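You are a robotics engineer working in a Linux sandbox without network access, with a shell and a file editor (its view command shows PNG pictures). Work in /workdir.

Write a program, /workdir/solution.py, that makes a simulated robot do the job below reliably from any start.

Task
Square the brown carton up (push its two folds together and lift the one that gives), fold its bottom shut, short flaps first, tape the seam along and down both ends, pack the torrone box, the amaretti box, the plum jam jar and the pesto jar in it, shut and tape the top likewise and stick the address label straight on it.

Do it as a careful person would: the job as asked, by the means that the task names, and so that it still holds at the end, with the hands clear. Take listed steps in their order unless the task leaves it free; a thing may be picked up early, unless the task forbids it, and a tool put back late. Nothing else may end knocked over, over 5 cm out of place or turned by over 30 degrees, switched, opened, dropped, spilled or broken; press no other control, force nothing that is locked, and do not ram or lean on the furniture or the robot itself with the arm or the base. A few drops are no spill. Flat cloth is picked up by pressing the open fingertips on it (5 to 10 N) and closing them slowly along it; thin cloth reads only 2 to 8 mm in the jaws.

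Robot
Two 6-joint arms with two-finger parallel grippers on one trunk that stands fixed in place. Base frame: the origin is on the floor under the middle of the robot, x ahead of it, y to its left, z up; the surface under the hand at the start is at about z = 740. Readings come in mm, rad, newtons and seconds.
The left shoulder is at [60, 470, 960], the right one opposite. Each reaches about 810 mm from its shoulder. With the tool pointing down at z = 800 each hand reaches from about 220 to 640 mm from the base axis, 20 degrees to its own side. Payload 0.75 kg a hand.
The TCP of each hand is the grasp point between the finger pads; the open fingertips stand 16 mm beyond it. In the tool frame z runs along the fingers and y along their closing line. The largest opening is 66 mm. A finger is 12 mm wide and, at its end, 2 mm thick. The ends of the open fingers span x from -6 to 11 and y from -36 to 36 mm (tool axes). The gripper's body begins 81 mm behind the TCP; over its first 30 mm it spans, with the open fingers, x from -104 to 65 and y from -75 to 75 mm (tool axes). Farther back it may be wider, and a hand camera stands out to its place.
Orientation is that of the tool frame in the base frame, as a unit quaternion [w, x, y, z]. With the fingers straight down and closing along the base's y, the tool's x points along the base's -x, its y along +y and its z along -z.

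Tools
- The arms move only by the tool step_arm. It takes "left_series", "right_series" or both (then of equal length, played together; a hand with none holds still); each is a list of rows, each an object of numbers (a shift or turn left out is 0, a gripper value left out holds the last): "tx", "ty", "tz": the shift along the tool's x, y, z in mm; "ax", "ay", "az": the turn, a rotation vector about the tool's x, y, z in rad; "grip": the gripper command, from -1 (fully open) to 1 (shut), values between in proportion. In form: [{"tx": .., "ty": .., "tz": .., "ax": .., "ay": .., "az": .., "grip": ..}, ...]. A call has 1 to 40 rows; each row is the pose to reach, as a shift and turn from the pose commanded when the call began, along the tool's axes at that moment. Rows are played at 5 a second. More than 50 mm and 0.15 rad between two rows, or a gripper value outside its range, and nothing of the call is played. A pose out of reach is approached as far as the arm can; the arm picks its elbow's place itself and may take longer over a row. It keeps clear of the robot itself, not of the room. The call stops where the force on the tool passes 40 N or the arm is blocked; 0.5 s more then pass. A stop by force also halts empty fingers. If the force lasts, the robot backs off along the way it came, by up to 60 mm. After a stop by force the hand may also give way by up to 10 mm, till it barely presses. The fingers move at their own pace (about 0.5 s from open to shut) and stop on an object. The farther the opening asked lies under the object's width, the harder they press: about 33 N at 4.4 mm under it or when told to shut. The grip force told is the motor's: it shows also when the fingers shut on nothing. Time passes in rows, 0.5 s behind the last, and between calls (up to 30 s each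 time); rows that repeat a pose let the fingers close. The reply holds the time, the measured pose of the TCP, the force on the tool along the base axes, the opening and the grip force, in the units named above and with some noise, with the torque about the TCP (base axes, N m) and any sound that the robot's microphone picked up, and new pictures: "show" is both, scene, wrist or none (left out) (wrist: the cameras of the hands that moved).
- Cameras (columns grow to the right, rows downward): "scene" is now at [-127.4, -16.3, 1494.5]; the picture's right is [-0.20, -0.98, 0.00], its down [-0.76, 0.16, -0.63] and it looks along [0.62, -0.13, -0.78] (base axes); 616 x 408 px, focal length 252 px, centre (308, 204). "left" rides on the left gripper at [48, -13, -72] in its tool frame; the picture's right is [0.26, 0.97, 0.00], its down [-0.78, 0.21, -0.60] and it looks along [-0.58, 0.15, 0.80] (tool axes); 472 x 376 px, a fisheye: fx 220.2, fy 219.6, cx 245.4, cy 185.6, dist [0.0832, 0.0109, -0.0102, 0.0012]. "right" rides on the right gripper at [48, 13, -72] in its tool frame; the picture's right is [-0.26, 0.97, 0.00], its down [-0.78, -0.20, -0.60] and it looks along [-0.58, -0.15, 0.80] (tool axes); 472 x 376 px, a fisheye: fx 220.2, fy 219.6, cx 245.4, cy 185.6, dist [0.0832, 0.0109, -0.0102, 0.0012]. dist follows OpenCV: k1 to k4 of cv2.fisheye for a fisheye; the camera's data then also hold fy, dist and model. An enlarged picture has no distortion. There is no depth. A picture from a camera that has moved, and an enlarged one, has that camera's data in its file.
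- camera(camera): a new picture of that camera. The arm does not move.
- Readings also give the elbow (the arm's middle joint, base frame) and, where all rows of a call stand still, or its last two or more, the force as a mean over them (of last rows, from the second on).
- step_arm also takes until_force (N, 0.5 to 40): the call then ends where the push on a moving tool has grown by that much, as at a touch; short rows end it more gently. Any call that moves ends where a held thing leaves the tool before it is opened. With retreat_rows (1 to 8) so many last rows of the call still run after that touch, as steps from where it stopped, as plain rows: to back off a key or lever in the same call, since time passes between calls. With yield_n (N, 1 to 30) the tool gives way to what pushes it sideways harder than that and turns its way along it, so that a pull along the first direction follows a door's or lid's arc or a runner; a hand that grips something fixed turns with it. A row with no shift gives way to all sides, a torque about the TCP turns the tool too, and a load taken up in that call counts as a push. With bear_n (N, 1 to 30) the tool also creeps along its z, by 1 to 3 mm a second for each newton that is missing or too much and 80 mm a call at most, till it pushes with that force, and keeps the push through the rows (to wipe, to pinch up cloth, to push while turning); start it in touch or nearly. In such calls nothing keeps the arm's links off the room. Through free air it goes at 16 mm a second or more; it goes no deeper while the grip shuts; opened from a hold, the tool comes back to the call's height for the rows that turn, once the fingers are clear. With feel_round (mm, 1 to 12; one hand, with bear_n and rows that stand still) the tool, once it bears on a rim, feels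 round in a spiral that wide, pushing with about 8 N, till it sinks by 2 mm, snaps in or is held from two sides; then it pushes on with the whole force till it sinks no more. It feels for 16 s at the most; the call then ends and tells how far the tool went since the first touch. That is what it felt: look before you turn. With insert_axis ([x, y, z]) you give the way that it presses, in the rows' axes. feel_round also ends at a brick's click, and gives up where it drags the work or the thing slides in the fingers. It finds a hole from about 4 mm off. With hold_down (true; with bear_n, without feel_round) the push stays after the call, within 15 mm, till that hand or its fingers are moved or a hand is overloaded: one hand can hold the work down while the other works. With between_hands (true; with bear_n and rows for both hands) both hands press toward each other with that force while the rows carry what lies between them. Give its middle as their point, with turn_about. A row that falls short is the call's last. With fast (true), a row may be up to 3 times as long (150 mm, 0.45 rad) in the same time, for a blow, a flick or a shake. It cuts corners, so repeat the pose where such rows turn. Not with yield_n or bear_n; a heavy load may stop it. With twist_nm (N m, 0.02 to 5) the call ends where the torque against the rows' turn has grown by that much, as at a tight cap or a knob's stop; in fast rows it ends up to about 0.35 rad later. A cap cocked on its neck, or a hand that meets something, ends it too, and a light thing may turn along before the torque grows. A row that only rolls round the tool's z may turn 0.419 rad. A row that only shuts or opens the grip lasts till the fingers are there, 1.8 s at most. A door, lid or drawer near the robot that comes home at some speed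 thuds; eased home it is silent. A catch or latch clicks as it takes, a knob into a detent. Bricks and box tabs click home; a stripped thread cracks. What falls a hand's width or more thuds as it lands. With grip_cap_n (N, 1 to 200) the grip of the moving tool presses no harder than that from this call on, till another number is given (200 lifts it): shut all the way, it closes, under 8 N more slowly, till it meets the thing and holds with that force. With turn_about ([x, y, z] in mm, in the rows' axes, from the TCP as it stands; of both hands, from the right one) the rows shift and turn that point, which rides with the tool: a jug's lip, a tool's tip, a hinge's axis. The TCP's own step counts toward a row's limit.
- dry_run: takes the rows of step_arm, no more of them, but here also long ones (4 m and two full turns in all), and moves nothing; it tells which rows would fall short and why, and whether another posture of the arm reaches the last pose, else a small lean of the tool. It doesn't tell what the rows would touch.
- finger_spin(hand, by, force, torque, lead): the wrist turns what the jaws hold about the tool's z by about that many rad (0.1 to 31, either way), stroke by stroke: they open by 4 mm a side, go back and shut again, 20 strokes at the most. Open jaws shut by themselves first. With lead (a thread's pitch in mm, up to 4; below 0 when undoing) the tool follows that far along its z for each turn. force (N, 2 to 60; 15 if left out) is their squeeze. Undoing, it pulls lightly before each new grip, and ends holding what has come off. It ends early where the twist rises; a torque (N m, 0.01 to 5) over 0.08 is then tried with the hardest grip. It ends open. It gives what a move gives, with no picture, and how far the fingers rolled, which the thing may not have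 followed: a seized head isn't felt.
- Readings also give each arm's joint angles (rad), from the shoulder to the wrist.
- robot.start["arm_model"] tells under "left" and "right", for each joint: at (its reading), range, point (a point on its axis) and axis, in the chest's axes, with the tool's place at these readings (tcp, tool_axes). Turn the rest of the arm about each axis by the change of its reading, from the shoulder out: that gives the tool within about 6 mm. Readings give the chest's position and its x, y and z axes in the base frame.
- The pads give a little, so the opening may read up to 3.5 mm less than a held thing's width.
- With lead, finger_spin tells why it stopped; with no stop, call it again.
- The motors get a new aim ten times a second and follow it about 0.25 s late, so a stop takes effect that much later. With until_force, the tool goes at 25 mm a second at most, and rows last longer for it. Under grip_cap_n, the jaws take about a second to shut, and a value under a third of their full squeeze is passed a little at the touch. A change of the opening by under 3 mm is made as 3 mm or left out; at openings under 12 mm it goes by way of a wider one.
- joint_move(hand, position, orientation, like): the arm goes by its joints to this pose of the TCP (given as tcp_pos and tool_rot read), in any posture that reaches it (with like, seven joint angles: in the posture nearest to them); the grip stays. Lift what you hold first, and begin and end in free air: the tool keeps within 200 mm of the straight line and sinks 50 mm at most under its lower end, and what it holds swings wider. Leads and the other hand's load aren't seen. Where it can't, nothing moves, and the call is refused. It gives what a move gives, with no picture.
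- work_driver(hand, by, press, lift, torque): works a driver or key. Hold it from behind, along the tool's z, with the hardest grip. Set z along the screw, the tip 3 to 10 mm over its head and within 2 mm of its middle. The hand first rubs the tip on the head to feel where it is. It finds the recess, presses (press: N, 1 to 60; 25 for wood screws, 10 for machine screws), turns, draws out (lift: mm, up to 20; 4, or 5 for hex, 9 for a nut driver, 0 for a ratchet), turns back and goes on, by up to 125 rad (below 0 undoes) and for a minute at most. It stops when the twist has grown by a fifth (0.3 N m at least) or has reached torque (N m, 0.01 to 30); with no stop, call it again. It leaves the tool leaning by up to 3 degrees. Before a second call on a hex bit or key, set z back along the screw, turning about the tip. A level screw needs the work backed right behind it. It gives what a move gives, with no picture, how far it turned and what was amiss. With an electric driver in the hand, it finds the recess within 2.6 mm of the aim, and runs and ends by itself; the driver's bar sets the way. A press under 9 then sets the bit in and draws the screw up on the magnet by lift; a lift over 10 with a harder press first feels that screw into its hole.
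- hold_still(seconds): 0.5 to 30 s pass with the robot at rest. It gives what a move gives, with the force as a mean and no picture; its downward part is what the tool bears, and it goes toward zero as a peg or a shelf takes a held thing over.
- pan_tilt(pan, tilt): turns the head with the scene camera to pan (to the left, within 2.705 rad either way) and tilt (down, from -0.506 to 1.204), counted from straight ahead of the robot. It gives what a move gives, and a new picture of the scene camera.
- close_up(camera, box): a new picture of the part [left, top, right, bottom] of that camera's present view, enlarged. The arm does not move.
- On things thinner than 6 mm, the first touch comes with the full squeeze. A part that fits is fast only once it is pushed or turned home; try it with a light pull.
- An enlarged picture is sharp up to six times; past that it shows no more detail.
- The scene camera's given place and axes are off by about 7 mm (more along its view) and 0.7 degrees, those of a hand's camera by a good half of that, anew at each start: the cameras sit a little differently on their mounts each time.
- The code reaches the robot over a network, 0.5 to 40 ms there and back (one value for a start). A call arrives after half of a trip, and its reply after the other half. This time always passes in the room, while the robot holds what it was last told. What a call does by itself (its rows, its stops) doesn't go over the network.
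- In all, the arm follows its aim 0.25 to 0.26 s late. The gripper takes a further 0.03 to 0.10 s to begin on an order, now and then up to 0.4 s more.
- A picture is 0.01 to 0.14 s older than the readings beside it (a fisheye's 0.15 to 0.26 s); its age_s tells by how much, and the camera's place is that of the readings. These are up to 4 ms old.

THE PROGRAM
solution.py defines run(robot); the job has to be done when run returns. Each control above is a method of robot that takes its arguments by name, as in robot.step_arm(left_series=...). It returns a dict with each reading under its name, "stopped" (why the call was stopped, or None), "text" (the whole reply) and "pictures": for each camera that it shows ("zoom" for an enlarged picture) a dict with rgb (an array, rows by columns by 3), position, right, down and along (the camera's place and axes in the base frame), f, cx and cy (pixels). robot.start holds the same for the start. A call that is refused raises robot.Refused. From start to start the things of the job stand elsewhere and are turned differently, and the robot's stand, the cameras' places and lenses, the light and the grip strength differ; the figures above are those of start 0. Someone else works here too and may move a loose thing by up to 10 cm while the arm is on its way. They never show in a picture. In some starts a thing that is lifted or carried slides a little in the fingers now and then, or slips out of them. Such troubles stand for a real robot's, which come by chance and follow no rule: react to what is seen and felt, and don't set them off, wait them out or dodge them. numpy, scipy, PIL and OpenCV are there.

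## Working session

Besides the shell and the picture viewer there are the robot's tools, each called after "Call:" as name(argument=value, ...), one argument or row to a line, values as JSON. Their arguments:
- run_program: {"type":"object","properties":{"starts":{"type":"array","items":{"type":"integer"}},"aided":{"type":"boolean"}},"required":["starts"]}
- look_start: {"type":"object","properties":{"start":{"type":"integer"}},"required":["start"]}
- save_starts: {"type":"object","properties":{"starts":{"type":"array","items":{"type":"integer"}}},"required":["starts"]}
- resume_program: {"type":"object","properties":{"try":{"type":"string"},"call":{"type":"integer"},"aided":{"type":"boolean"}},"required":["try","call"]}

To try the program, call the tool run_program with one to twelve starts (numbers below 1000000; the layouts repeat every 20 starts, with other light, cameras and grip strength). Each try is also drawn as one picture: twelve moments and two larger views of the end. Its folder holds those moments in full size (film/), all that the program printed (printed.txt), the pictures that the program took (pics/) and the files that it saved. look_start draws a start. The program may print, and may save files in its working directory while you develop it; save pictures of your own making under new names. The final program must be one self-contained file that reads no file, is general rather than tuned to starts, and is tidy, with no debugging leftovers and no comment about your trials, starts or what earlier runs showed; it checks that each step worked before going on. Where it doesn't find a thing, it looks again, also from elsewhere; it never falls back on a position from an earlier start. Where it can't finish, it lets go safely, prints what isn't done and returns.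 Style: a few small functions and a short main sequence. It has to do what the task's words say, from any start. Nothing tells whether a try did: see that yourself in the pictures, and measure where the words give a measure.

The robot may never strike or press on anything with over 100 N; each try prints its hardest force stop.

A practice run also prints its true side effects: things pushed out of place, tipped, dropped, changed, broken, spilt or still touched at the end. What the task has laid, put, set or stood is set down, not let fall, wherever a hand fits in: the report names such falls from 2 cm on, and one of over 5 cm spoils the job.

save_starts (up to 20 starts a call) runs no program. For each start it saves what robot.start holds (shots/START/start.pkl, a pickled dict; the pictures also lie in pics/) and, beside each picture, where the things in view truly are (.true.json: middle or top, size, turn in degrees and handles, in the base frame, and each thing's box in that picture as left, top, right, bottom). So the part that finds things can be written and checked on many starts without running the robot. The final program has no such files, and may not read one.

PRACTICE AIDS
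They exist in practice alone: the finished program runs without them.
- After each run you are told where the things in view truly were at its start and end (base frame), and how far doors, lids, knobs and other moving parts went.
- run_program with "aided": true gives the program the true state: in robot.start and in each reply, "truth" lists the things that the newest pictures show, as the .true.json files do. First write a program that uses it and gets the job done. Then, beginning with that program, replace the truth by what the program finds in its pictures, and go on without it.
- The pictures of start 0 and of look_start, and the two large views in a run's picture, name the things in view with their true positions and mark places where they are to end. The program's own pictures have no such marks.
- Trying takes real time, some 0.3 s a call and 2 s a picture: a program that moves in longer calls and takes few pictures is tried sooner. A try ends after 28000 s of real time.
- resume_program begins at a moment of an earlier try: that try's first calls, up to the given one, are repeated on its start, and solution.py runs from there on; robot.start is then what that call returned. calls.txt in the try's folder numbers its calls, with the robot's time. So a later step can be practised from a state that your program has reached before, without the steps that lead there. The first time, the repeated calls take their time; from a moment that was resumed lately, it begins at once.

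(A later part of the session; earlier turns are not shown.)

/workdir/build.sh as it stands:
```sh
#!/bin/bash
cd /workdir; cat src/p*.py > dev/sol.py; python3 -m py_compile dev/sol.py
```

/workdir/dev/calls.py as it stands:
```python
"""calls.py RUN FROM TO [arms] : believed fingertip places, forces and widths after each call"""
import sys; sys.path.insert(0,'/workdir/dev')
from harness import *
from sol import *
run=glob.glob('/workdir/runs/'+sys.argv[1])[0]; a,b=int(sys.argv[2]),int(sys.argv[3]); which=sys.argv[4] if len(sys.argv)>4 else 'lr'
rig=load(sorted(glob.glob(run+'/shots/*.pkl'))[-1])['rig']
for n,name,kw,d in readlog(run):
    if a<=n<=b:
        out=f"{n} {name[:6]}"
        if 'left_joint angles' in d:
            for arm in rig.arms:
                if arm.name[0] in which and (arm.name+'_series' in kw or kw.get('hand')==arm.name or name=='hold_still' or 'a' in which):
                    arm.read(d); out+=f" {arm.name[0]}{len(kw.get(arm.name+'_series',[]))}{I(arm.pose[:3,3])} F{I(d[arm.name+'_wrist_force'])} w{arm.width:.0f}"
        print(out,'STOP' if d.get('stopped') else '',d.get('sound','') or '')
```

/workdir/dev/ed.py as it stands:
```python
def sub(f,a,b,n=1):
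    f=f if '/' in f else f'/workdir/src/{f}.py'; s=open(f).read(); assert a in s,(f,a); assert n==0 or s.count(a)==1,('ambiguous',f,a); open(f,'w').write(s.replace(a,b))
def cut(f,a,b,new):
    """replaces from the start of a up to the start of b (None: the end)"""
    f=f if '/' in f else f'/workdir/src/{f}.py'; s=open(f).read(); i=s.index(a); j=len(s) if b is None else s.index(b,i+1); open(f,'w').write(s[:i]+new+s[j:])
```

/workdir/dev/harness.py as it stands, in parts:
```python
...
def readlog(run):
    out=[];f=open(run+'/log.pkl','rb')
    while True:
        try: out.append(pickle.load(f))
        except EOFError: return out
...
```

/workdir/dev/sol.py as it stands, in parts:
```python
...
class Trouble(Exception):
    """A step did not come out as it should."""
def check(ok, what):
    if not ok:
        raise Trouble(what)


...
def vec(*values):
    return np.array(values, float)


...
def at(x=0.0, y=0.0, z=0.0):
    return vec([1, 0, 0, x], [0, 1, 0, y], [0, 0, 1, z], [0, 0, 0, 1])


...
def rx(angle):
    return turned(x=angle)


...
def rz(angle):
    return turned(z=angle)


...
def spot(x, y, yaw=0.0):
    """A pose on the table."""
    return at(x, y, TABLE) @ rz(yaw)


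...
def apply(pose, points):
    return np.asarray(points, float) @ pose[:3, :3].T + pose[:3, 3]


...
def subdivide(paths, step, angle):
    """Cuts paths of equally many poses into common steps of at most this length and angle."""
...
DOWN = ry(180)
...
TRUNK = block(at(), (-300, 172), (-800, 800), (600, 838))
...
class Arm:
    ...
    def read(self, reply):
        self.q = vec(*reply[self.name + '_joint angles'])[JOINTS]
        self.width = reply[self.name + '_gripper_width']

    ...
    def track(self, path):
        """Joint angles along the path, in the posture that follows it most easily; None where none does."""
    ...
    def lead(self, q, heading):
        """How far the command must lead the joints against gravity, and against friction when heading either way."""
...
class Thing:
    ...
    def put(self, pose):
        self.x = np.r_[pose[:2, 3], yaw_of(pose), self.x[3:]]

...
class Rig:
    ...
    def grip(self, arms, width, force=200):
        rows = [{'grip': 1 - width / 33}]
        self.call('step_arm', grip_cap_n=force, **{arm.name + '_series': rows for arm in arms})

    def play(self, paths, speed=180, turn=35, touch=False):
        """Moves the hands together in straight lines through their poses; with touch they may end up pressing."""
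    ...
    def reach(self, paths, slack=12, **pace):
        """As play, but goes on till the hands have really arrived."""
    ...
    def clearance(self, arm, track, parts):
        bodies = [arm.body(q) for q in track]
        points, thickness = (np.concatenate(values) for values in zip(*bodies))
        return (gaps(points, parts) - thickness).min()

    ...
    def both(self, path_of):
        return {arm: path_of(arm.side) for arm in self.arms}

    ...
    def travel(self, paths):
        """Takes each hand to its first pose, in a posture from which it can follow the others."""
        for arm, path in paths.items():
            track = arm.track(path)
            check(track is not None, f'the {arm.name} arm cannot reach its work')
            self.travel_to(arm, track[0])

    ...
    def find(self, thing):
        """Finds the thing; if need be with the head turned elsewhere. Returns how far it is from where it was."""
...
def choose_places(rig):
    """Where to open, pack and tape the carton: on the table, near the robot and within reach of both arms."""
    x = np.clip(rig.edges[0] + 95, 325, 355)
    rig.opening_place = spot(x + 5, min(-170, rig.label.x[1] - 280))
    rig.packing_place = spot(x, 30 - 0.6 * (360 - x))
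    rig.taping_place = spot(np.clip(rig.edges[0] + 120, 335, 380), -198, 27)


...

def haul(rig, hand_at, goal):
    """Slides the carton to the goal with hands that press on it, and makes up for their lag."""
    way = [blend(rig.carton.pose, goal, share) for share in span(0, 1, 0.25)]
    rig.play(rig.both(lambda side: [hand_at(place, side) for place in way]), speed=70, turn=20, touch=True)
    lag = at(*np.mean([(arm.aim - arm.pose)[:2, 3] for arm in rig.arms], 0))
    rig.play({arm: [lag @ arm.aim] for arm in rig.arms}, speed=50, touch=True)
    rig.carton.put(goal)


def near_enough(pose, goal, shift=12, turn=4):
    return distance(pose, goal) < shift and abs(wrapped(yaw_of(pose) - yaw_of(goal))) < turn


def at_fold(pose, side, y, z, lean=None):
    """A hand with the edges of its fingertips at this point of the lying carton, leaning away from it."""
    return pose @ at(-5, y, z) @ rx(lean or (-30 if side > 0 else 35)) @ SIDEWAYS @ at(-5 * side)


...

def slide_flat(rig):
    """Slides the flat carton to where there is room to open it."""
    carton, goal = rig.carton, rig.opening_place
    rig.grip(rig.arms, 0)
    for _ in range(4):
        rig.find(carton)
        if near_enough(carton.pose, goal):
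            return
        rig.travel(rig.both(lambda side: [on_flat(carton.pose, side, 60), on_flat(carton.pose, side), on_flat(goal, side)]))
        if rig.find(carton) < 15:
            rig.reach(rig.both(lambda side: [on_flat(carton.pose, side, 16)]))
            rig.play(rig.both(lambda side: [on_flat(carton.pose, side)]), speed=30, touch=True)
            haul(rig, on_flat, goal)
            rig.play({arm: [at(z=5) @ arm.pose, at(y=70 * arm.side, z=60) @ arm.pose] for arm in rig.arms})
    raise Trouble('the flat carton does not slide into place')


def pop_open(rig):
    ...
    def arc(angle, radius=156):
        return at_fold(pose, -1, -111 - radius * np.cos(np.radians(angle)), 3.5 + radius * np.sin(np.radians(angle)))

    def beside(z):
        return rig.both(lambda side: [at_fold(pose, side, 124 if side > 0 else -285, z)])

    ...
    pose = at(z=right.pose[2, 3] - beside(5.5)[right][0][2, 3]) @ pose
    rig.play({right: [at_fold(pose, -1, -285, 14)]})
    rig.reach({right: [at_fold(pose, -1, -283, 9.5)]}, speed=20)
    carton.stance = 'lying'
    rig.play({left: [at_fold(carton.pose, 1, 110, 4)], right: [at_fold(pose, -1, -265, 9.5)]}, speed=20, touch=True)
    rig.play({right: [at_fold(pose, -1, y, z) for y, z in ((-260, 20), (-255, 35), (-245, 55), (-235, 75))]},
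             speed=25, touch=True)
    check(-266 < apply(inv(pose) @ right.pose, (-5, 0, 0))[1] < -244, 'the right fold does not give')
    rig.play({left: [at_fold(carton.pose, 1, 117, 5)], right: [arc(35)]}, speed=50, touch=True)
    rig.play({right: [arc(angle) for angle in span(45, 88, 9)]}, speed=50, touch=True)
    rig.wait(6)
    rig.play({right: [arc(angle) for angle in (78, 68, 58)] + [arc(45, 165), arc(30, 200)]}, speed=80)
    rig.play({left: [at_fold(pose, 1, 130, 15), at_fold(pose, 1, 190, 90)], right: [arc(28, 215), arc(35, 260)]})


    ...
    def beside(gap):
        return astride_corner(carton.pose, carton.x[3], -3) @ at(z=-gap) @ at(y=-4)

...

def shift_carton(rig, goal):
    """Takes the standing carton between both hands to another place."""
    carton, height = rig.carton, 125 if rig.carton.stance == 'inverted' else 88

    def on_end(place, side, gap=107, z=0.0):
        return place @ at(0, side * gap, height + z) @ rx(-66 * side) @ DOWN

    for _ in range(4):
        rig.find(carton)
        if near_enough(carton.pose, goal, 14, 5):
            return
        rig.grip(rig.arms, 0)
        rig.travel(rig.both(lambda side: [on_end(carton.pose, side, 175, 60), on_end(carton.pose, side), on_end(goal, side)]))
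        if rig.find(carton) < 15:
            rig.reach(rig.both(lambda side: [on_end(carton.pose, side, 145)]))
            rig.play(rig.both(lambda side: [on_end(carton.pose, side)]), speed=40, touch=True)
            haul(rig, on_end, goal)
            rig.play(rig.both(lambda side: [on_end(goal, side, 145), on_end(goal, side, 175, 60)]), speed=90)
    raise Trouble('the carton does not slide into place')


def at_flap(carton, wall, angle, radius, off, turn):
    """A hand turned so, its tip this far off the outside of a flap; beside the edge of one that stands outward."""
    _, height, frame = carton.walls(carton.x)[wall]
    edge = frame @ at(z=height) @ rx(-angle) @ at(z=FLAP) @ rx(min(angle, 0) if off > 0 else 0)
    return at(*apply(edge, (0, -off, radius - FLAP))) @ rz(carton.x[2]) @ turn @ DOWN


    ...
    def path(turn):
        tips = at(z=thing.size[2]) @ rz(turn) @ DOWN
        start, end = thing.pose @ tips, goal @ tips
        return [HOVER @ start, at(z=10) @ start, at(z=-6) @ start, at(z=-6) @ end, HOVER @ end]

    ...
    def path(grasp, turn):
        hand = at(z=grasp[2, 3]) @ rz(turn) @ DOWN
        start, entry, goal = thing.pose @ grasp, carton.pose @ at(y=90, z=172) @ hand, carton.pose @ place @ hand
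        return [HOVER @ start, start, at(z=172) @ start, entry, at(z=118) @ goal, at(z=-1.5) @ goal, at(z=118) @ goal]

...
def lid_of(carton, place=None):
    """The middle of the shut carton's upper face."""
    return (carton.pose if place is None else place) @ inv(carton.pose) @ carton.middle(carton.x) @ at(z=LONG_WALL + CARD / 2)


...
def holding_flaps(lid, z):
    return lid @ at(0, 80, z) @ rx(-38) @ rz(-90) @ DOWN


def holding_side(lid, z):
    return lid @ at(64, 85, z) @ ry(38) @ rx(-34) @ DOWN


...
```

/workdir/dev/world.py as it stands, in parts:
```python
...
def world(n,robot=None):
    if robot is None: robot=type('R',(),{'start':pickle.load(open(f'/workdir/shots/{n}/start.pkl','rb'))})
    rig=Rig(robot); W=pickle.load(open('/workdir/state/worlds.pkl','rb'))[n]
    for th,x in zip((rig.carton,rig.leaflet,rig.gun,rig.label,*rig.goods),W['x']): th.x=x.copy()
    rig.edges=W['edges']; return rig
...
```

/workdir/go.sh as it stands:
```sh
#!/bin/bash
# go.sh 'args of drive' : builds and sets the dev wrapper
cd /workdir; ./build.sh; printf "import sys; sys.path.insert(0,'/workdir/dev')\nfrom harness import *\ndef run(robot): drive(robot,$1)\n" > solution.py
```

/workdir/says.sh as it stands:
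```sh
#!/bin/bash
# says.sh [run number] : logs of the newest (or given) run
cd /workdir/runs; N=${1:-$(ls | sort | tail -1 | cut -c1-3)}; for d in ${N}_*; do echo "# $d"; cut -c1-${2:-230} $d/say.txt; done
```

```bash
cd /workdir; ls runs | tail -20; python3 dev/calls.py 059_start6 229 250; echo; python3 dev/calls.py 060_start19 280 300; ./says.sh 068; ls runs/068_start6 runs/068_start6/film
```

```text
056_start3
056_start6
056_start9
057_start18
057_start19
057_start6
058_start18
058_start19
058_start6
059_start19
059_start6
060_start19
061_start19
062_start19
063_start19
064_start19
065_start19
066_start19
067_start19
068_start6
229 step_a l1[337 -17 819] F[5 -7 -4] w56 r1[328 -488 813] F[0 -0 -3] w56  
230 joint_ l0[330 -30 812] F[-5 6 2] w56  
231 joint_ l0[329 -38 807] F[-5 7 1] w56  
232 joint_ r0[322 -457 808] F[4 -2 -4] w56  
233 close_  
234 step_a l2[328 -39 762] F[-0 0 2] w56 r2[320 -457 763] F[0 -1 2] w56  
235 step_a l5[329 -40 743] F[-4 7 11] w57 r5[320 -455 744] F[-11 -4 29] w57  
236 step_a r1[319 -455 751] F[4 -1 -4] w56  
237 step_a r1[322 -455 748] F[1 -2 3] w56  
238 step_a l5[340 -45 743] F[-5 16 10] w56 r5[323 -446 746] F[2 -12 1] w56  
239 step_a r17[329 -426 814] F[2 -19 3] w56  
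240 step_a l2[343 -38 744] F[6 -3 -1] w56 r2[323 -417 830] F[-1 -5 -4] w56  
241 step_a r19[330 -280 904] F[1 -5 21] w56  
242 step_a l8[329 136 928] F[6 -3 -0] w56  
243 step_a r15[324 -165 839] F[-4 -2 1] w56  
244 hold_s l0[328 138 927] F[5 -4 -1] w56 r0[325 -164 839] F[-2 -3 2] w56  
245 step_a r14[323 -247 929] F[-0 1 -4] w56  
246 step_a r5[324 -417 929] F[-5 1 -0] w56  
247 close_  
248 camera  
249 close_  
250 close_  

280 close_  
281 step_a l1[339 -40 817] F[4 -7 -3] w0 r1[333 -508 816] F[-0 1 -4] w0  
282 close_  
283 step_a l1[339 -40 817] F[4 -6 -3] w56 r1[333 -508 817] F[1 0 -4] w56  
284 joint_ l0[332 -54 812] F[-4 6 2] w56  
285 joint_ l0[330 -65 807] F[-5 7 3] w56  
286 joint_ r0[324 -482 807] F[4 -4 -4] w56  
287 close_  
288 step_a l2[330 -63 761] F[0 -1 3] w56 r2[323 -481 762] F[1 -2 2] w56  
289 step_a l1[331 -62 759] F[-6 6 2] w56  
290 step_a l1[333 -65 763] F[2 -4 -4] w56  
291 step_a l5[332 -64 743] F[-6 8 7] w56 r5[321 -480 743] F[-9 -3 22] w55  
292 step_a r1[321 -481 752] F[3 -3 -5] w56  
293 step_a r2[321 -478 746] F[-2 0 3] w56  
294 step_a r1[322 -479 747] F[-1 -0 -4] w56  
295 step_a l5[338 -69 743] F[-6 18 11] w56 r5[328 -469 747] F[3 -9 -5] w56  
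296 step_a r17[331 -449 814] F[3 -15 1] w56  
297 step_a l2[345 -62 743] F[6 -5 -2] w56 r2[325 -442 828] F[-2 -4 -4] w56  
298 step_a r18[330 -313 902] F[-2 -4 3] w56  
299 hold_s l0[342 -62 743] F[3 -2 -3] w56 r0[330 -312 903] F[-3 -3 3] w56  
300 step_a r13[321 -478 840] F[-4 4 1] w56  
# 068_start6
FAIL 3 Trouble('the right fold does not give') call 246 @square_up:1155 pop_open:1104 check:24
   249 head carton 0.94 [329 -177 0 2 -0 0 -0 -0] err[-5 -0 0] k178
 * 257 66 0 0 125 C [334 -178 742 0]  l[329 -72 865]F[-3 6 2] r[329 -281 866]F[3 -1 -4]
 * 259    -25 C [334 -178 742 0]  l[303 -74 865]F[5 -6 -5] r[304 -281 866]F[3 0 -4]
   262 head carton 0.99 [329 -177 -0 2 -0 0 -0 -0] err[-5 1 -0] k178
 * 269 40 90 66 125 C [334 -178 742 0]  l[328 -75 864]F[-5 8 2] r[329 -280 862]F[-4 -2 1]
 * 271    -25 C [334 -178 742 0]  l[304 -76 863]F[6 -8 -2] r[305 -281 864]F[5 0 -2]
   274 head carton 0.99 [329 -178 -0 2 -0 0 -0 -0] err[-5 0 -0] k178
 * 283 55 0 0 125 C [334 -178 742 0]  l[328 -72 865]F[-4 6 2] r[328 -282 865]F[2 -1 -3]
 * 285    -25 C [334 -178 742 0]  l[304 -72 865]F[5 -6 -3] r[305 -282 865]F[5 -1 -3]
   288 head carton 0.99 [329 -177 -0 2 -0 0 -0 -0] err[-5 1 -0] k178
 * 294 45 0 0 125 C [334 -178 742 0]  l[331 -76 866]F[-4 7 2] r[329 -280 863]F[-4 -2 1]
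 * 296    -25 C [334 -178 742 0]  l[305 -77 867]F[6 -7 -2] r[305 -279 865]F[6 1 -2]
   299 head carton 0.99 [329 -177 -0 2 -0 0 -0 -0] err[-5 1 -0] k178
 * 306 78 0 0 125 C [334 -178 742 0]  l[328 -71 863]F[-4 6 4] r[328 -281 865]F[4 -2 -4]
 * 308    -25 C [334 -178 742 0]  l[304 -72 864]F[4 -6 -6] r[303 -281 865]F[3 0 -4]
   311 head carton 0.99 [329 -177 -0 2 -0 0 -0 -0] err[-5 1 -0] k178
 * 318 66 0 0 95 C [334 -178 742 0]  l[329 -72 834]F[-5 6 3] r[332 -283 836]F[4 -0 -4]
 * 320    -25 C [334 -178 742 0]  l[304 -73 835]F[5 -5 -4] r[306 -282 835]F[4 0 -6]
   323 head carton 0.99 [329 -178 -0 2 -0 0 -0 -0] err[-5 0 -0] k178
 * 328 66 0 20 125 C [334 -178 742 0]  l[330 -74 865]F[-4 6 3] r[331 -283 865]F[4 -1 -3]
 * 330    -25 C [334 -178 742 0]  l[306 -75 867]F[5 -6 -4] r[306 -283 865]F[4 -0 -4]
runs/068_start6:
calls.txt
film
film.png
log.pkl
pics
printed.txt
say.txt
shots
sol_used.py
solution.py

runs/068_start6/film:
00_0s.png
01_22s.png
02_39s.png
03_62s.png
04_85s.png
05_102s.png
06_127s.png
07_151s.png
08_189s.png
09_235s.png
10_269s.png
11_329s.png
```

```bash
cd /workdir; cat dev/ed.py kin.sh; cat dev/world.py | head -120; tail -3 runs/068_start6/solution.py; cat runs/068_start6/solution.py | head -30
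```

```text
def sub(f,a,b,n=1):
    f=f if '/' in f else f'/workdir/src/{f}.py'; s=open(f).read(); assert a in s,(f,a); assert n==0 or s.count(a)==1,('ambiguous',f,a); open(f,'w').write(s.replace(a,b))
def cut(f,a,b,new):
    """replaces from the start of a up to the start of b (None: the end)"""
    f=f if '/' in f else f'/workdir/src/{f}.py'; s=open(f).read(); i=s.index(a); j=len(s) if b is None else s.index(b,i+1); open(f,'w').write(s[:i]+new+s[j:])
#!/bin/bash
cd /workdir; ./build.sh; cd dev; (python3 kin.py 1 2 3 6 9 > /tmp/s1 2>&1 & python3 kin.py 11 12 16 18 19 > /tmp/s2 2>&1; wait); cat /tmp/s1 /tmp/s2 | cut -c1-400
"""a rig with the true layout of a surveyed start, for offline checks"""
import sys; sys.path[:0]=['/workdir/dev']
from harness import *
from sol import *
def world(n,robot=None):
    if robot is None: robot=type('R',(),{'start':pickle.load(open(f'/workdir/shots/{n}/start.pkl','rb'))})
    rig=Rig(robot); W=pickle.load(open('/workdir/state/worlds.pkl','rb'))[n]
    for th,x in zip((rig.carton,rig.leaflet,rig.gun,rig.label,*rig.goods),W['x']): th.x=x.copy()
    rig.edges=W['edges']; return rig
if __name__=='__main__':
    W={}
    for n in (1,2,3,6,9,11,12,16,18,19):
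        F=sorted(glob.glob(f'/workdir/runs/056_start{n}/shots/*.pkl')); S=[shot(f) for f in F[:2]+F[28:]]; rig=S[-1]['rig'] if len(S)>2 else S[1]['rig']
        new=Rig(type('R',(),{'start':pickle.load(open(f'/workdir/shots/{n}/start.pkl','rb'))})); new.arms=new.left,new.right=rig.arms
        ov=S[2 if len(S)>2 else 1]['pic']; new.overview=lambda:ov; new.turn_head=lambda *a:0; new.zoom=lambda P,m:ov
        ths=(new.carton,new.leaflet,new.gun,new.label,*new.goods)
        for th in ths: new.find(th)
        W[n]={'x':[th.x for th in ths],'edges':table_edges(new)}; print(n,np.array(W[n]['edges']),[th.x[:3].round().astype(int).tolist() for th in ths[1:4]])
    pickle.dump(W,open('/workdir/state/worlds.pkl','wb'))
            rig.play(rig.both(lambda s:[on_end(s,150,h,dx),on_end(s,175,200)]))
        except Trouble as e: say(lean,e)
def packing(rig): return rig.packing_place[0,3]-10
import sys; sys.path.insert(0,'/workdir/dev')
from harness import *
from sol import *
def run(robot):
    rig=drive(robot,3,6,ck='059_start6',verbose=1,setup=lambda rig:setattr(rig.carton,"stance","flat")); carton=rig.carton
    for k,(lean,roll,w,gap,h) in enumerate(((66,0,0,105,125),(40,90,66,103,125),(55,0,0,105,125),(45,0,0,103,125),(78,0,0,105,125),(66,0,0,105,95),(66,0,20,105,125))):
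        def on_end(side,gap,z,dx=0): return carton.pose @ at(dx, side * gap, z) @ rx(-lean * side) @ rz(-roll * side) @ DOWN
        try:
            rig.grip(rig.arms,w); rig.find(carton); x0=carton.x[0]; dx=-25 if x0>packing(rig) else 25
            rig.travel(rig.both(lambda s:[on_end(s,175,200),on_end(s,111,h)]))
            rig.reach(rig.both(lambda s:[on_end(s,145,h)]))
            rig.play(rig.both(lambda s:[on_end(s,gap,h)]),speed=40,touch=True); peek(rig,f'{lean} {roll} {w} {h}')
            rig.play(rig.both(lambda s:[on_end(s,gap,h,dx)]),speed=40,touch=True); peek(rig,f'   {dx}')
            rig.play(rig.both(lambda s:[on_end(s,150,h,dx),on_end(s,175,200)]))
        except Trouble as e: say(lean,e)
def packing(rig): return rig.packing_place[0,3]-10
```

```bash
cd /workdir; cat > /tmp/e.py <<'EOF'
import sys; sys.path.insert(0,'/workdir/dev')
from ed import *
cut('p7','def haul(','def near_enough','''def haul(rig, hand_at, places):
    """Slides the carton through the places with hands that press on it, and makes up for their lag."""
    way = subdivide([[rig.carton.pose, *places]], 60, 10)[0]
    rig.play(rig.both(lambda side: [hand_at(place, side) for place in way]), speed=70, turn=20, touch=True)
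    lag = at(*np.mean([(arm.aim - arm.pose)[:2, 3] for arm in rig.arms], 0))
    rig.play({arm: [lag @ arm.aim] for arm in rig.arms}, speed=50, touch=True)
    rig.carton.put(places[-1])


''')
sub('p7','haul(rig, on_flat, goal)','haul(rig, on_flat, [goal])')
cut('p7','    slide_flat(rig)\n    pose = carton.pose','    rig.play({left: [at_fold(carton.pose, 1, 117, 5)]','''    def gives(z):
        rig.reach({left: beside(8)[left], right: beside(16)[right]})
        rig.reach({right: beside(z)[right]}, speed=20)
        rig.play({left: [at_fold(carton.pose, 1, 110, 4)], right: [at_fold(pose, -1, -265, z)]}, speed=20, touch=True)
        rig.play({right: [at_fold(pose, -1, *point) for point in ((-261, 20), (-255, 35), (-245, 55), (-235, 75))]},
                 speed=25, touch=True)
        if apply(inv(pose) @ right.pose, (-5, 0, 0))[1] < -244:
            return True
        rig.play({left: beside(8)[left], right: beside(60)[right]})
        return False

    slide_flat(rig)
    pose = carton.pose
    rig.grip(rig.arms, 56)
    rig.travel({left: beside(70)[left] + beside(5)[left], right: beside(70)[right] + [arc(0), arc(90)]})
    check(rig.find(carton) < 15, 'the carton was moved')
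    pose = carton.pose
    rig.reach(beside(25))
    rig.play(beside(1), speed=30, touch=True)
    pose = at(z=right.pose[2, 3] - beside(5.5)[right][0][2, 3]) @ pose
    carton.stance = 'lying'
    check(any(map(gives, (7, 9, 5.5, 11))), 'the right fold does not give')
''')
cut('p7','def shift_carton','def at_flap','''def steering(start, goal, middle):
    """Places from start to goal by way of y = middle, such that the carton only turns or slides along its seam."""
    legs = vec(middle - start[1, 3], goal[1, 3] - middle)
    slope = (goal[0, 3] - start[0, 3]) / np.abs(legs).sum()
    stops = [start[:2, 3], (start[0, 3] + slope * abs(legs[0]), middle), goal[:2, 3]]
    yaws = -np.degrees(np.arctan(slope * np.sign(legs)))
    return [spot(*stop, yaw) for leg, yaw in zip(pairwise(stops), yaws) for stop in leg] + [goal]


def shift_carton(rig, goal):
    """Takes the standing carton between both hands to another place."""
    carton, height = rig.carton, 125 if rig.carton.stance == 'inverted' else 88

    def on_end(place, side, gap=106, z=0.0):
        return place @ at(0, side * gap, height + z) @ rx(-45 * side) @ rz(-90 * side) @ DOWN

    for _ in range(4):
        rig.find(carton)
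        if near_enough(carton.pose, goal, 14, 5):
            return
        way = steering(carton.pose, goal, (rig.packing_place + rig.taping_place)[1, 3] / 2)
        rig.grip(rig.arms, 66)
        rig.travel(rig.both(lambda side: [on_end(carton.pose, side, 175, 60),
                                          *(on_end(place, side) for place in (carton.pose, *way))]))
        if rig.find(carton) < 10:
            rig.reach(rig.both(lambda side: [on_end(carton.pose, side, 145)]))
            rig.play(rig.both(lambda side: [on_end(carton.pose, side)]), speed=40, touch=True)
            haul(rig, on_end, way)
            rig.play(rig.both(lambda side: [on_end(goal, side, 145), on_end(goal, side, 175, 60)]), speed=90)
    raise Trouble('the carton does not slide into place')


''')
EOF
python3 /tmp/e.py; cat dev/kin.py; time ./kin.sh
```

```text
"""python3 dev/kin.py LAYOUT.. : plays the job on a purely kinematic robot, and tells clearances and failures"""
from world import *
LINE=open('/workdir/dev/sol.py').read().split('def viewpoints')[0].count('\n')
class Fake:
    class Refused(Exception): pass
    joint=0
    def __init__(s,n):
        s.start=pickle.load(open(f'/workdir/shots/{n}/start.pkl','rb')); s.arm={h:Arm(h,s.start) for h in('left','right')}; s.t=0; s.n=0; s.near={}
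    def reply(s):
        r={'stopped':None,'time':s.t}; s.n+=1
        for h,a in s.arm.items(): r.update({h+'_joint angles':np.insert(a.q,2,0),h+'_gripper_width':a.width})
        return r
    def watch(s,h):
        rig=s.rig; a=getattr(rig,h); a.q=s.arm[h].q; a.width=s.arm[h].width; P,t=a.body(a.q); o=rig.other(a); o.q=s.arm[o.name].q
        if not s.joint: s.near[h[0]+':bend']=min(s.near.get(h[0]+':bend',(1e9,0)),(abs(a.q[4])*50,next((f.lineno for f in traceback.extract_stack()[::-1] if f.filename.endswith('sol.py') and f.lineno>LINE),0)))
        for name,parts in [('trunk',[TRUNK]),('table',[TABLE_TOP]),('arm',o.parts())]+[(th.name[:6],th.solid(th.x)) for th in rig.things() if th is not rig.carton]:
            k=h[0]+':'+name; s.near[k]=min(s.near.get(k,(1e9,0)),((gaps(P,parts)-t).min(),next((f.lineno for f in traceback.extract_stack()[::-1] if f.filename.endswith('sol.py') and f.lineno>LINE),0)))
    def step_arm(s,**k):
        R={h:k[h+'_series'] for h in s.arm if h+'_series' in k}; n=len(next(iter(R.values()))); assert n<=40 and all(len(r)==n for r in R.values())
        base={h:s.arm[h].tcp(s.arm[h].command) for h in R}; last={h:np.zeros(6) for h in R}
        for i in range(n):
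            for h in R:
                a=s.arm[h]; r=R[h][i]; a.mass,a.load=getattr(s.rig,h).mass,getattr(s.rig,h).load; l=last[h]
                v=last[h]=vec(*[r.get(x,0) for x in('tx','ty','tz','ax','ay','az')]); assert norm((v-l)[:3])<=50 and norm(difference(turned(*np.degrees(v[3:])),turned(*np.degrees(l[3:])))[1])<=8.59,('row too long',v-l)
                if 'grip' in r: a.width=33*(1-r['grip']); a.width=s.grab(h) if a.width<1 else a.width; continue
                q=a.joints_for(base[h]@at(*v[:3])@turned(*np.degrees(v[3:]))@TIP,a.command); assert q is not None,'out of reach'
                d=np.clip((q-a.command)/.004,-1,1); a.command=q; a.q=q-a.lead(q,d*.8)
            if i%3==0 or i==n-1: [s.watch(h) for h in R]
        s.t+=n/5+.7; return s.reply()
    def grab(s,h):
        p=s.arm[h].pose[:3,3]
        for th in (s.rig.gun,*s.rig.goods):
            if th.x is not None and gaps(p[None],th.solid(th.x))[0]<0: return th.thickness-1
        return 0
    def joint_move(s,hand,position,orientation,like):
        a=s.arm[hand]; a.command=vec(*like)[JOINTS]; a.q=a.command-a.lead(a.command,0); s.t+=2.5; s.joint=1; s.watch(hand); s.joint=0; return s.reply()
    def hold_still(s,seconds): s.t+=seconds; return s.reply()
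def fake_find(s,t):
    if t is s.carton and t.stance=='lying': t.x[3]=38 if t.x[3]<12 else 38.5 if t.x[3]==38 else 88
    return 0
Rig.find=fake_find; Rig.look_near=lambda *a:True; sol.measure_gun=lambda rig:0
Rig.find=fake_find
for name in ('check_tape','check_label','check_packed'): setattr(sol,name,lambda *a:0)
def lenient(ok,what):
    if not any(w in what for w in('give','do not hold')): check(ok,what)
sol.check=lenient
for n in map(int,sys.argv[1:]):
    F=Fake(n); rig=F.rig=world(n,F); rig.gun_home=rig.gun.pose; choose_places(rig); rig.rest(); t0=time.time(); out=[]
    for k,(name,step,*a) in enumerate(job(rig)[1:],1):
        F.near={}; t=F.t
        try: step(rig,*a)
        except (Trouble,AssertionError) as e: out.append(f'FAIL {k} {name}: {e} @'+' '.join(f'{f.name}:{f.lineno}' for f in traceback.extract_tb(e.__traceback__)[1:-1])); break
        own=a[0].name[:6] if a and isinstance(a[0],Thing) else 'tape g' if 'tape' in name else 'label' if 'label' in name else ''
        low=' '.join(f'{c}={v:.0f}@{l}' for c,(v,l) in F.near.items() if (v<-10 and 'tape' not in name if 'table' in c else v<8) and c[2:]!=own)
        if low and k>1: out.append(f'[{k} {low}]')
        if k==5 and 'V' in os.environ: out.append(str([th.x[:3].round().astype(int).tolist() for th in (rig.gun,*rig.goods)]).replace(' ',''))
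    print(n,f'sim {F.t:.0f}s {F.n} calls cpu {time.time()-t0:.0f}s',' '.join(out),flush=True)
1 sim 824s 396 calls cpu 8s FAIL 17 tape the top: a hand is held up @tape_seam:1609 reach:775 lenient:45
2 sim 1003s 504 calls cpu 10s [3 l:table=-10@1090] [9 l:trunk=5@1289] [16 l:bend=8@1289] [17 l:bend=6@1245] [18 l:bend=7@1660]
3 sim 991s 494 calls cpu 8s [3 l:table=-13@1090] [9 l:trunk=5@1289] [16 l:bend=8@1289] [17 l:bend=6@1245] [18 l:bend=7@1660]
6 sim 994s 494 calls cpu 9s [3 l:table=-11@1090] [9 l:trunk=5@1289] [16 l:bend=8@1289] [17 l:bend=6@1245] [18 l:bend=7@1660]
9 sim 1003s 505 calls cpu 8s [3 l:table=-11@1090] [9 l:trunk=5@1289] [16 l:bend=8@1289] [17 l:bend=6@1245] [18 l:bend=7@1660]
11 sim 1013s 509 calls cpu 10s [3 l:table=-11@1090] [9 l:trunk=5@1289] [16 l:bend=8@1289] [17 l:bend=6@1245] [18 l:bend=7@1660 l:trunk=-1@1633]
12 sim 852s 419 calls cpu 8s [16 l:bend=8@1289] FAIL 17 tape the top: a hand is held up @tape_seam:1609 reach:775 lenient:45
16 sim 993s 498 calls cpu 9s [3 l:table=-13@1090] [9 l:trunk=5@1289] [16 l:bend=8@1289] [17 l:bend=6@1245] [18 l:bend=7@1660]
18 sim 862s 425 calls cpu 8s FAIL 17 tape the top: a hand is held up @tape_seam:1609 reach:775 lenient:45
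19 sim 1009s 505 calls cpu 8s [3 l:table=-11@1090] [9 l:trunk=5@1289] [16 l:bend=8@1289] [17 l:bend=6@1245] [18 l:bend=7@1660]
real	0m44.096s
user	1m26.746s
sys	0m0.518s
```

```bash
cd /workdir; cat > /tmp/a.py <<'EOF'
import sys; sys.path.insert(0,'/workdir/dev')
from world import *
for n in (1,6,19):
  rig=world(n); choose_places(rig); print(n,rig.packing_place[:2,3],rig.taping_place[:2,3])
  for h in (125,88):
    out=[]
    for lean in (28,34,40,45,52):
      for roll in (90,-90):
        way=steering(rig.packing_place,rig.taping_place,(rig.packing_place + rig.taping_place)[1, 3] / 2)
        r=[]
        for arm in rig.arms:
            s=arm.side; t=arm.track([p@at(0,s*g,h)@rx(-lean*s)@rz(-roll*s)@DOWN for g,p in [(175,rig.packing_place),*[(106,p) for p in (rig.packing_place,*way)],(175,way[-1])]])
            r.append('--' if t is None else f'{np.abs(t[:,4]).min():.2f}/{rig.clearance(arm,t,[TRUNK]):.0f}')
        out.append(f'{lean},{roll}:'+','.join(r))
    print(' ',h,' '.join(out))
EOF
python3 /tmp/a.py
```

```text
1 [347.   22.2] [ 372. -198.]
  125 28,90:0.61/84,0.70/135 28,-90:--,0.69/133 34,90:0.43/80,0.64/133 34,-90:--,0.63/131 40,90:0.26/74,0.62/130 40,-90:--,0.61/128 45,90:0.12/70,0.62/126 45,-90:--,0.62/124 52,90:0.06/62,0.68/121 52,-90:0.05/28,0.69/118
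  88 28,90:0.51/58,0.61/116 28,-90:--,0.60/115 34,90:0.34/53,0.57/113 34,-90:--,0.56/111 40,90:0.16/47,0.56/110 40,-90:--,0.56/108 45,90:0.04/43,0.59/107 45,-90:--,0.60/106 52,90:0.06/37,0.68/104 52,-90:0.07/12,0.68/103
6 [325.   9.] [ 335. -198.]
  125 28,90:0.59/55,0.66/116 28,-90:--,0.65/114 34,90:0.42/54,0.60/114 34,-90:--,0.60/112 40,90:0.25/53,0.59/111 40,-90:--,0.58/109 45,90:0.13/51,0.60/108 45,-90:--,0.60/106 52,90:0.08/39,0.67/104 52,-90:0.08/5,0.68/101
  88 28,90:0.49/31,0.57/98 28,-90:--,0.56/96 34,90:0.32/28,0.53/94 34,-90:--,0.53/92 40,90:0.16/23,0.54/91 40,-90:--,0.54/89 45,90:0.10/19,0.58/88 45,-90:--,0.58/86 52,90:0.10/12,0.68/84 52,-90:--,0.68/82
19 [325.   9.] [ 335. -198.]
  125 28,90:0.59/55,0.66/116 28,-90:--,0.65/114 34,90:0.42/54,0.60/114 34,-90:--,0.60/112 40,90:0.25/53,0.59/111 40,-90:--,0.58/109 45,90:0.14/51,0.60/108 45,-90:--,0.60/106 52,90:0.08/39,0.67/104 52,-90:0.08/5,0.68/101
  88 28,90:0.49/31,0.57/98 28,-90:--,0.56/96 34,90:0.32/28,0.53/94 34,-90:--,0.53/92 40,90:0.16/23,0.54/91 40,-90:--,0.54/89 45,90:0.10/19,0.58/88 45,-90:--,0.58/86 52,90:0.10/12,0.68/84 52,-90:--,0.68/82
```

```bash
cd /workdir; python3 - <<'EOF'
import sys; sys.path.insert(0,'/workdir/dev')
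from ed import *
sub('p7','def on_end(place, side, gap=106, z=0.0):','def on_end(place, side, gap=110, z=0.0):')
sub('p7','@ rx(-45 * side) @ rz(-90 * side) @ DOWN\n\n    for _','@ rx(-30 * side) @ rz(-90 * side) @ DOWN\n\n    for _')
EOF
./build.sh; cat > /tmp/a.py <<'EOF'
import sys; sys.path.insert(0,'/workdir/dev')
from world import *
for n in (1,18,6):
  rig=world(n); choose_places(rig); print(n,rig.edges,rig.packing_place[:2,3],rig.taping_place[:2,3]); arm=rig.left
  for z in (113,193):
    lid=rig.taping_place@at(z=z)
    t=arm.track([holding_flaps(lid,95),holding_flaps(lid,-16),holding_flaps(lid,35),holding_side(lid,25),holding_side(lid,-12)])
    print(z); print(None if t is None else np.degrees(t[[0,3,4,5,6,7,8,9,-3,-1]]).round().astype(int).tolist(), norm(apply(holding_side(lid,25),(0,0,-216))-arm.points[1]))
print(np.degrees(arm.range))
EOF
python3 /tmp/a.py
```

```text
1 (np.float64(252.0), np.float64(-856.0), np.float64(544.0)) [347.   22.2] [ 372. -198.]
113
[[66, 38, 61, -2, 44, 4], [66, 45, 70, -4, 28, 5], [66, 42, 68, -3, 31, 5], [66, 41, 67, -3, 35, 5], [64, 42, 63, 3, 39, 9], [62, 43, 60, 9, 44, 15], [60, 45, 58, 14, 47, 20], [58, 46, 56, 19, 50, 26], [49, 50, 56, 46, 55, 56], [47, 53, 60, 55, 52, 56]] 554.6269123074412
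193
[[66, 37, 46, -2, 59, 3], [66, 39, 64, -3, 39, 4], [66, 38, 61, -2, 43, 4], [66, 37, 58, -2, 47, 4], [64, 39, 54, 2, 52, 10], [62, 41, 50, 7, 57, 17], [60, 42, 46, 12, 60, 24], [58, 44, 44, 17, 63, 31], [49, 46, 48, 42, 64, 65], [47, 47, 55, 49, 58, 66]] 568.7290499939096
18 (np.float64(246.0), np.float64(-852.0), np.float64(544.0)) [341.   18.6] [ 366. -198.]
113
[[66, 37, 61, -3, 44, 5], [66, 44, 70, -4, 28, 7], [66, 42, 69, -4, 31, 6], [66, 40, 68, -4, 34, 6], [65, 41, 64, 3, 39, 10], [63, 43, 61, 8, 43, 15], [61, 44, 59, 14, 47, 21], [59, 45, 57, 19, 50, 27], [49, 49, 58, 47, 54, 55], [48, 52, 61, 56, 51, 56]] 550.7801273860301
193
[[66, 37, 47, -2, 59, 4], [66, 38, 65, -3, 39, 5], [66, 37, 62, -3, 43, 5], [66, 36, 59, -3, 47, 5], [65, 38, 55, 2, 52, 11], [63, 40, 51, 7, 56, 18], [61, 42, 48, 12, 60, 25], [59, 43, 46, 16, 63, 32], [49, 45, 50, 42, 63, 65], [48, 46, 57, 50, 57, 66]] 565.0207687993959
6 (195, np.float64(-876.0), np.float64(496.0)) [325.   9.] [ 335. -198.]
113
[[70, 34, 66, -6, 42, 10], [70, 42, 75, -9, 26, 13], [70, 40, 74, -8, 29, 12], [70, 38, 72, -7, 33, 11], [68, 39, 70, 0, 37, 15], [66, 40, 67, 6, 40, 19], [64, 40, 65, 12, 43, 24], [61, 41, 64, 18, 46, 29], [52, 44, 67, 49, 50, 53], [50, 48, 70, 59, 47, 53]] 530.2639741213649
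193
[[70, 33, 53, -5, 56, 8], [70, 36, 70, -7, 37, 10], [70, 34, 67, -6, 41, 10], [70, 33, 64, -6, 45, 9], [68, 35, 61, 0, 49, 15], [66, 36, 58, 5, 53, 21], [64, 37, 56, 10, 56, 27], [61, 38, 54, 15, 58, 34], [52, 39, 60, 43, 58, 64], [50, 41, 66, 51, 53, 64]] 545.0115619895346
[[-175.  175.]
 [-104.   70.]
 [   2.  178.]
 [-175.  175.]
 [-105.  126.]
 [-175.  175.]]
```

```bash
cd /workdir; cd dev; python3 kin.py 1 | tee /tmp/o; L=$(grep -o 'tape_seam:[0-9]*' /tmp/o | cut -d: -f2); sed -n "${L}p" sol.py
```

```text
1 sim 821s 395 calls cpu 7s FAIL 17 tape the top: a hand is held up @tape_seam:1609 reach:775 lenient:45
    rig.reach({left: [holding_side(lid, 25)]})
```

```bash
cd /workdir/dev; cat > /tmp/a.py <<'EOF'
import sys; sys.path.insert(0,'/workdir/dev')
src=open('/workdir/dev/kin.py').read()
src=src.replace("        except (Trouble,AssertionError) as e:","        except (Trouble,AssertionError) as e:\n            print(np.degrees(rig.left.q),rig.left.pose[:3,3],holding_side(lid_of(rig.carton),25)[:3,3],rig.left.mass,np.degrees(rig.left.command),np.degrees(F.arm['left'].command))\n            ").replace("\n             out.append(f'FAIL","\n            out.append(f'FAIL")
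sys.argv=['k','1']; exec(src)
EOF
python3 /tmp/a.py
```

```text
[47.  50.7 58.5 52.2 54.7 61.2] [389.3 -91.2 864.7] [390.4 -93.2 879.7] 0.0 [46.9 48.6 58.2 52.6 54.5 61.5] [46.8 48.6 58.3 52.6 54.5 61.5]
1 sim 821s 395 calls cpu 7s FAIL 17 tape the top: a hand is held up @tape_seam:1609 reach:775 lenient:45
```

```bash
cd /workdir; python3 - <<'EOF'
import sys; sys.path.insert(0,'/workdir/dev')
from ed import *
sub('/workdir/dev/kin.py',"d=np.clip((q-a.command)/.004,-1,1); a.command=q; a.q=q-a.lead(q,d*.8)","a.command=q; a.q=np.clip(a.q,q-a.lead(q,1),q-a.lead(q,-1))")
EOF
./kin.sh; ./go.sh "3,7,ck='059_start6',verbose=1,setup=lambda rig:setattr(rig.carton,'stance','flat')"
```

```text
1 sim 832s 339 calls cpu 8s [18 l:bend=5@1660]
2 sim 888s 378 calls cpu 10s [9 l:trunk=5@1289] [16 l:bend=8@1289] [18 l:bend=7@1660]
3 sim 876s 371 calls cpu 8s [9 l:trunk=5@1289] [16 l:bend=8@1289] [18 l:bend=7@1660]
6 sim 883s 375 calls cpu 9s [9 l:trunk=5@1289] [16 l:bend=8@1289] [18 l:bend=7@1660]
9 sim 880s 373 calls cpu 9s [9 l:trunk=5@1289] [16 l:bend=8@1289] [18 l:bend=7@1660]
11 sim 890s 378 calls cpu 10s [9 l:trunk=5@1289] [16 l:bend=8@1289] [18 l:bend=7@1660 l:trunk=0@1633]
12 sim 870s 370 calls cpu 9s [16 l:bend=8@1289] [18 l:bend=5@1660]
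16 sim 875s 372 calls cpu 9s [9 l:trunk=5@1289] [16 l:bend=8@1289] [18 l:bend=7@1660]
18 sim 876s 371 calls cpu 10s [18 l:bend=5@1660]
19 sim 891s 378 calls cpu 9s [9 l:trunk=5@1289] [16 l:bend=8@1289] [18 l:bend=7@1660]
```

Call:
resume_program(
  try="059_start6",
  call=228,
  aided=true,
)

```text
start 6: the program ran to its end; ended at 271 s after 36 calls; force stops 0; side effects: gift carton right is still touched; gift carton back is still touched; gift carton left is still touched; picture: runs/069_start6/film.png
truly, at the start (base frame, mm): brown carton middle [372.0, -134.0, 742.0], turned -99.0 degrees; torrone box middle [318.0, 86.0, 755.0], turned -98.0 degrees; brown carton inside top [323.0, -126.0, 823.0], turned -99.0 degrees; amaretti box middle [368.0, 254.0, 758.0], turned 61.0 degrees; plum jam jar middle [399.0, 83.0, 770.0], turned -1.0 degrees; pesto jar middle [232.0, 165.0, 770.0], turned -177.0 degrees; address label middle [506.0, 173.0, 815.0], turned -90.0 degrees; brown carton left wall middle [377.0, -99.0, 748.0], turned to 2.0 degrees (shut 90.0, open 0.0); brown carton left bottom flap middle [286.0, -85.0, 748.0], turned to 0.0 degrees (shut 90.0, open 0.0); brown carton front bottom flap middle [277.0, -119.0, 742.0], turned to 0.0 degrees (shut 90.0, open 0.0); brown carton left top flap middle [469.0, -113.0, 748.0], turned to 0.0 degrees (shut 90.0, open 0.0); label feeder middle [532.0, 173.0, 777.0], turned -90.0 degrees; brown carton front top flap middle [467.0, -148.0, 742.0], turned to 0.0 degrees (shut 90.0, open 0.0); brown carton back wall middle [348.0, -292.0, 751.0], turned to 178.0 degrees (shut 90.0, open 0.0); brown carton back bottom flap middle [253.0, -277.0, 751.0], turned to 0.0 degrees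 (shut 90.0, open 0.0); brown carton back top flap middle [443.0, -306.0, 751.0], turned to 0.0 degrees (shut 90.0, open 0.0)
truly, at the end (base frame, mm): brown carton middle [341.0, -167.0, 746.0], turned -92.0 degrees; torrone box middle [587.0, 442.0, 755.0], turned -180.0 degrees; brown carton inside top [291.0, -162.0, 828.0], turned -92.0 degrees; amaretti box middle [427.0, 442.0, 758.0], turned 3.0 degrees; plum jam jar middle [585.0, 352.0, 770.0], turned -1.0 degrees; pesto jar middle [302.0, 443.0, 770.0], turned -172.0 degrees; address label middle [506.0, 173.0, 815.0], turned -90.0 degrees; brown carton right wall middle [335.0, -347.0, 799.0], turned to 34.9 degrees (shut 90.0, open 0.0); brown carton left wall middle [342.0, -115.0, 793.0], turned to 34.9 degrees (shut 90.0, open 0.0); brown carton back wall middle [337.0, -294.0, 846.0], turned to 145.1 degrees (shut 90.0, open 0.0); brown carton right top flap middle [428.0, -349.0, 799.0], turned to 0.0 degrees (shut 90.0, open 0.0); brown carton right bottom flap middle [243.0, -344.0, 799.0], turned to 0.0 degrees (shut 90.0, open 0.0); brown carton left top flap middle [435.0, -117.0, 793.0], turned to -0.0 degrees (shut 90.0, open 0.0); brown carton back top flap middle [433.0, -297.0, 846.0], turned to -0.0 degrees (shut 90.0, open 0.0); brown carton left bottom flap middle [250.0, -112.0, 793.0], turned to -0.0 degrees (shut 90.0, open 0.0); brown carton back bottom flap middle [241.0, -291.0, 846.0], turned to -0.0 degrees (shut 90.0, open 0.0)
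truly, parts that move: brown carton left wall turns from 90 (shut) to 0 (open) degrees: 2 at the start, 2 to 89.9 on the way, 34.9 at the end; brown carton left bottom flap turns from 90 (shut) to 0 (open) degrees: 0 at the start, 0 to 0 on the way, -0 at the end; brown carton front bottom flap turns from 90 (shut) to 0 (open) degrees: 0 at the start, 0 to 0 on the way, 0 at the end; brown carton left top flap turns from 90 (shut) to 0 (open) degrees: 0 at the start, 0 to 0 on the way, -0 at the end; brown carton front top flap turns from 90 (shut) to 0 (open) degrees: 0 at the start, 0 to 0 on the way, 0 at the end; brown carton back wall turns from 90 (shut) to 0 (open) degrees: 178 at the start, 90.1 to 178 on the way, 145.1 at the end; brown carton back bottom flap turns from 90 (shut) to 0 (open) degrees: 0 at the start, 0 to 0 on the way, -0 at the end; brown carton back top flap turns from 90 (shut) to 0 (open) degrees: 0 at the start, 0 to 0 on the way, -0 at the end
```

```bash
cd /workdir; ./says.sh; python3 dev/calls.py 069_start6 240 270
```

```text
# 069_start6
   253 head carton 0.86 [339 -165 -2 36 -0 -0 -0 -0] err[-1 1 0] k142 l38 r38
   258 head carton 0.77 [338 -165 -2 37 -0 -0 -0 -0] err[-2 1 0] k142 l38 r38
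  !! stopped 263 stopped in row 2 (right hand): the held thing left the tool; the comma
FAIL 3 Trouble('a move was stopped (stopped in row 2 (right hand): the held thing left the tool;  call 263 @square_up:1165 overbend:1146 play:768 check:24
240 step_a l5[329 -39 743] F[-7 11 10] w57 r5[323 -456 744] F[-6 -2 27] w57  
241 step_a l1[329 -39 747] F[3 -5 -4] w56 r1[322 -458 754] F[4 -2 -4] w56  
242 step_a l1[329 -39 748] F[5 -7 -6] w56 r1[321 -455 755] F[4 -2 -4] w56  
243 step_a l1[329 -40 748] F[2 -2 0] w56 r1[321 -455 755] F[1 -1 1] w56  
244 step_a r3[319 -455 745] F[-2 1 4] w56  
245 step_a r1[322 -457 745] F[-3 2 2] w56  
246 step_a l6[329 -49 745] F[-9 17 12] w57 r6[328 -449 746] F[4 -12 -4] w56  
247 step_a r17[331 -432 813] F[-0 -22 4] w56  
248 step_a l2[331 -44 745] F[5 -4 -1] w56 r2[327 -420 831] F[1 -7 -4] w56  
249 step_a r18[332 -288 904] F[-4 -4 8] w56  
250 hold_s l0[336 -40 745] F[2 -0 -2] w56 r0[332 -287 904] F[-3 -3 8] w56  
251 step_a r13[321 -456 841] F[-4 2 0] w56  
252 step_a l4[331 27 829] F[4 -6 -3] w56 r4[321 -496 891] F[0 0 -4] w56  
253 close_  
254 step_a l1[331 28 828] F[4 -5 -4] w56  
255 step_a r1[321 -497 891] F[-1 1 -3] w36  
256 joint_ l0[340 19 816] F[3 -2 2] w56  
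257 joint_ r0[330 -440 892] F[0 -1 2] w36  
258 close_  
259 step_a l3[335 -35 748] F[-3 5 4] w56 r3[332 -400 856] F[0 -0 3] w36  
260 step_a l1[336 -37 748] F[-4 5 4] w56 r1[330 -400 854] F[4 -2 -2] w36  
261 step_a l1[339 -37 749] F[4 -4 -5] w56 r1[331 -399 854] F[0 -1 -4] w36  
262 step_a l5[340 -45 744] F[-5 10 8] w56 r5[333 -377 829] F[1 -5 5] w36  
263 step_a r18[334 -376 839] F[1 -4 2] w34 STOP 
264 camera  
```

```bash
cd /workdir; python3 - <<'EOF'
import sys; sys.path.insert(0,'/workdir/dev')
from harness import *
for n,name,kw,d in readlog('runs/069_start6'):
    if n in (262,263): print(d['text'][:900]); print(d['stopped']); print(d['right_finger_force'])
import re,collections
C=collections.Counter()
for f in sorted(glob.glob('runs/*/log.pkl')):
    try:
        for e in readlog(f[:-8]):
            d=e[-1]
            if isinstance(d,dict) and d.get('stopped'): C[re.sub(r'[\d.]+','N',d['stopped'])]+=1
    except Exception as e: pass
for k,v in C.items(): print(v,k)
EOF
```

```text
time: 269.6
left_tcp_pos: [352.0, -34.6, 759.6]
left_tool_rot: [-0.247, -0.657, 0.667, -0.251]
left_wrist_force: [-4.8, 10.5, 7.9]
left_wrist_torque: [-0.02, 0.1, -0.15]
left_gripper_width: 56.3
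left_finger_force: 0.3
left_joint angles: [0.908, 0.822, 0.0, 1.529, 1.175, 0.456, 1.457]
left_elbow: [220.0, 265.2, 1121.1]
right_tcp_pos: [333.1, -393.8, 833.0]
right_tool_rot: [0.001, 0.054, 0.933, 0.356]
right_wrist_force: [1.2, -5.2, 4.6]
right_wrist_torque: [0.35, 0.11, 0.15]
right_gripper_width: 36.5
right_finger_force: 9.4
right_joint angles: [-0.209, 0.208, 0.0, 2.407, 0.956, 0.935, -0.848]
right_elbow: [177.0, -495.1, 1241.0]
left joints allow a turn about the tool's z of: [4.538, -1.571]
right joints allow a turn about the tool's z of: [3.84, -2.094]
chest position: [-0.0, -0.2, 960.0]
chest axes: [[1.0, 0.0, 0.0001], [0.0, 1.0, 0.0], [-0.0001, 0.0, 1.0]]
head pan, tilt: [-0.101, 0.901
None
9.4
time: 271.0
left_tcp_pos: [352.0, -34.4, 759.5]
left_tool_rot: [-0.247, -0.658, 0.667, -0.25]
left_wrist_force: [-2.1, 2.9, 2.0]
left_wrist_torque: [-0.08, 0.07, 0.01]
left_gripper_width: 56.3
left_finger_force: 0.1
left_joint angles: [0.906, 0.822, 0.0, 1.527, 1.169, 0.457, 1.466]
left_elbow: [220.0, 265.2, 1121.1]
right_tcp_pos: [334.1, -392.6, 843.2]
right_tool_rot: [0.004, 0.06, 0.934, 0.353]
right_wrist_force: [0.8, -3.8, 1.9]
right_wrist_torque: [0.62, 0.16, 0.21]
right_gripper_width: 33.9
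right_finger_force: 17.6
right_joint angles: [-0.202, 0.168, 0.0, 2.407, 0.942, 0.944, -0.798]
right_elbow: [166.1, -492.0, 1246.1]
right joints allow a turn about the tool's z of: [3.84, -2.269]
chest position: [-0.0, -0.2, 960.0]
chest axes: [[1.0, 0.0, 0.0001], [0.0, 1.0, 0.0001], [-0.0001, -0.0001, 1.0]]
head pan, tilt: [-0.101, 0.901]
stopped in row 2 (right hand): the held thing left the to
stopped in row 2 (right hand): the held thing left the tool; the commanded pose is now the measured one
17.6
3 stopped in row N (right hand): the force on the tool passed its limit at N N (the readings are from after the stop); the commanded pose is now the measured one
4 stopped in row N (left hand): the force on the tool passed its limit at N N (the readings are from after the stop); the commanded pose is now the measured one
1 stopped in row N (right hand): the held thing left the tool; the commanded pose is now the measured one
```

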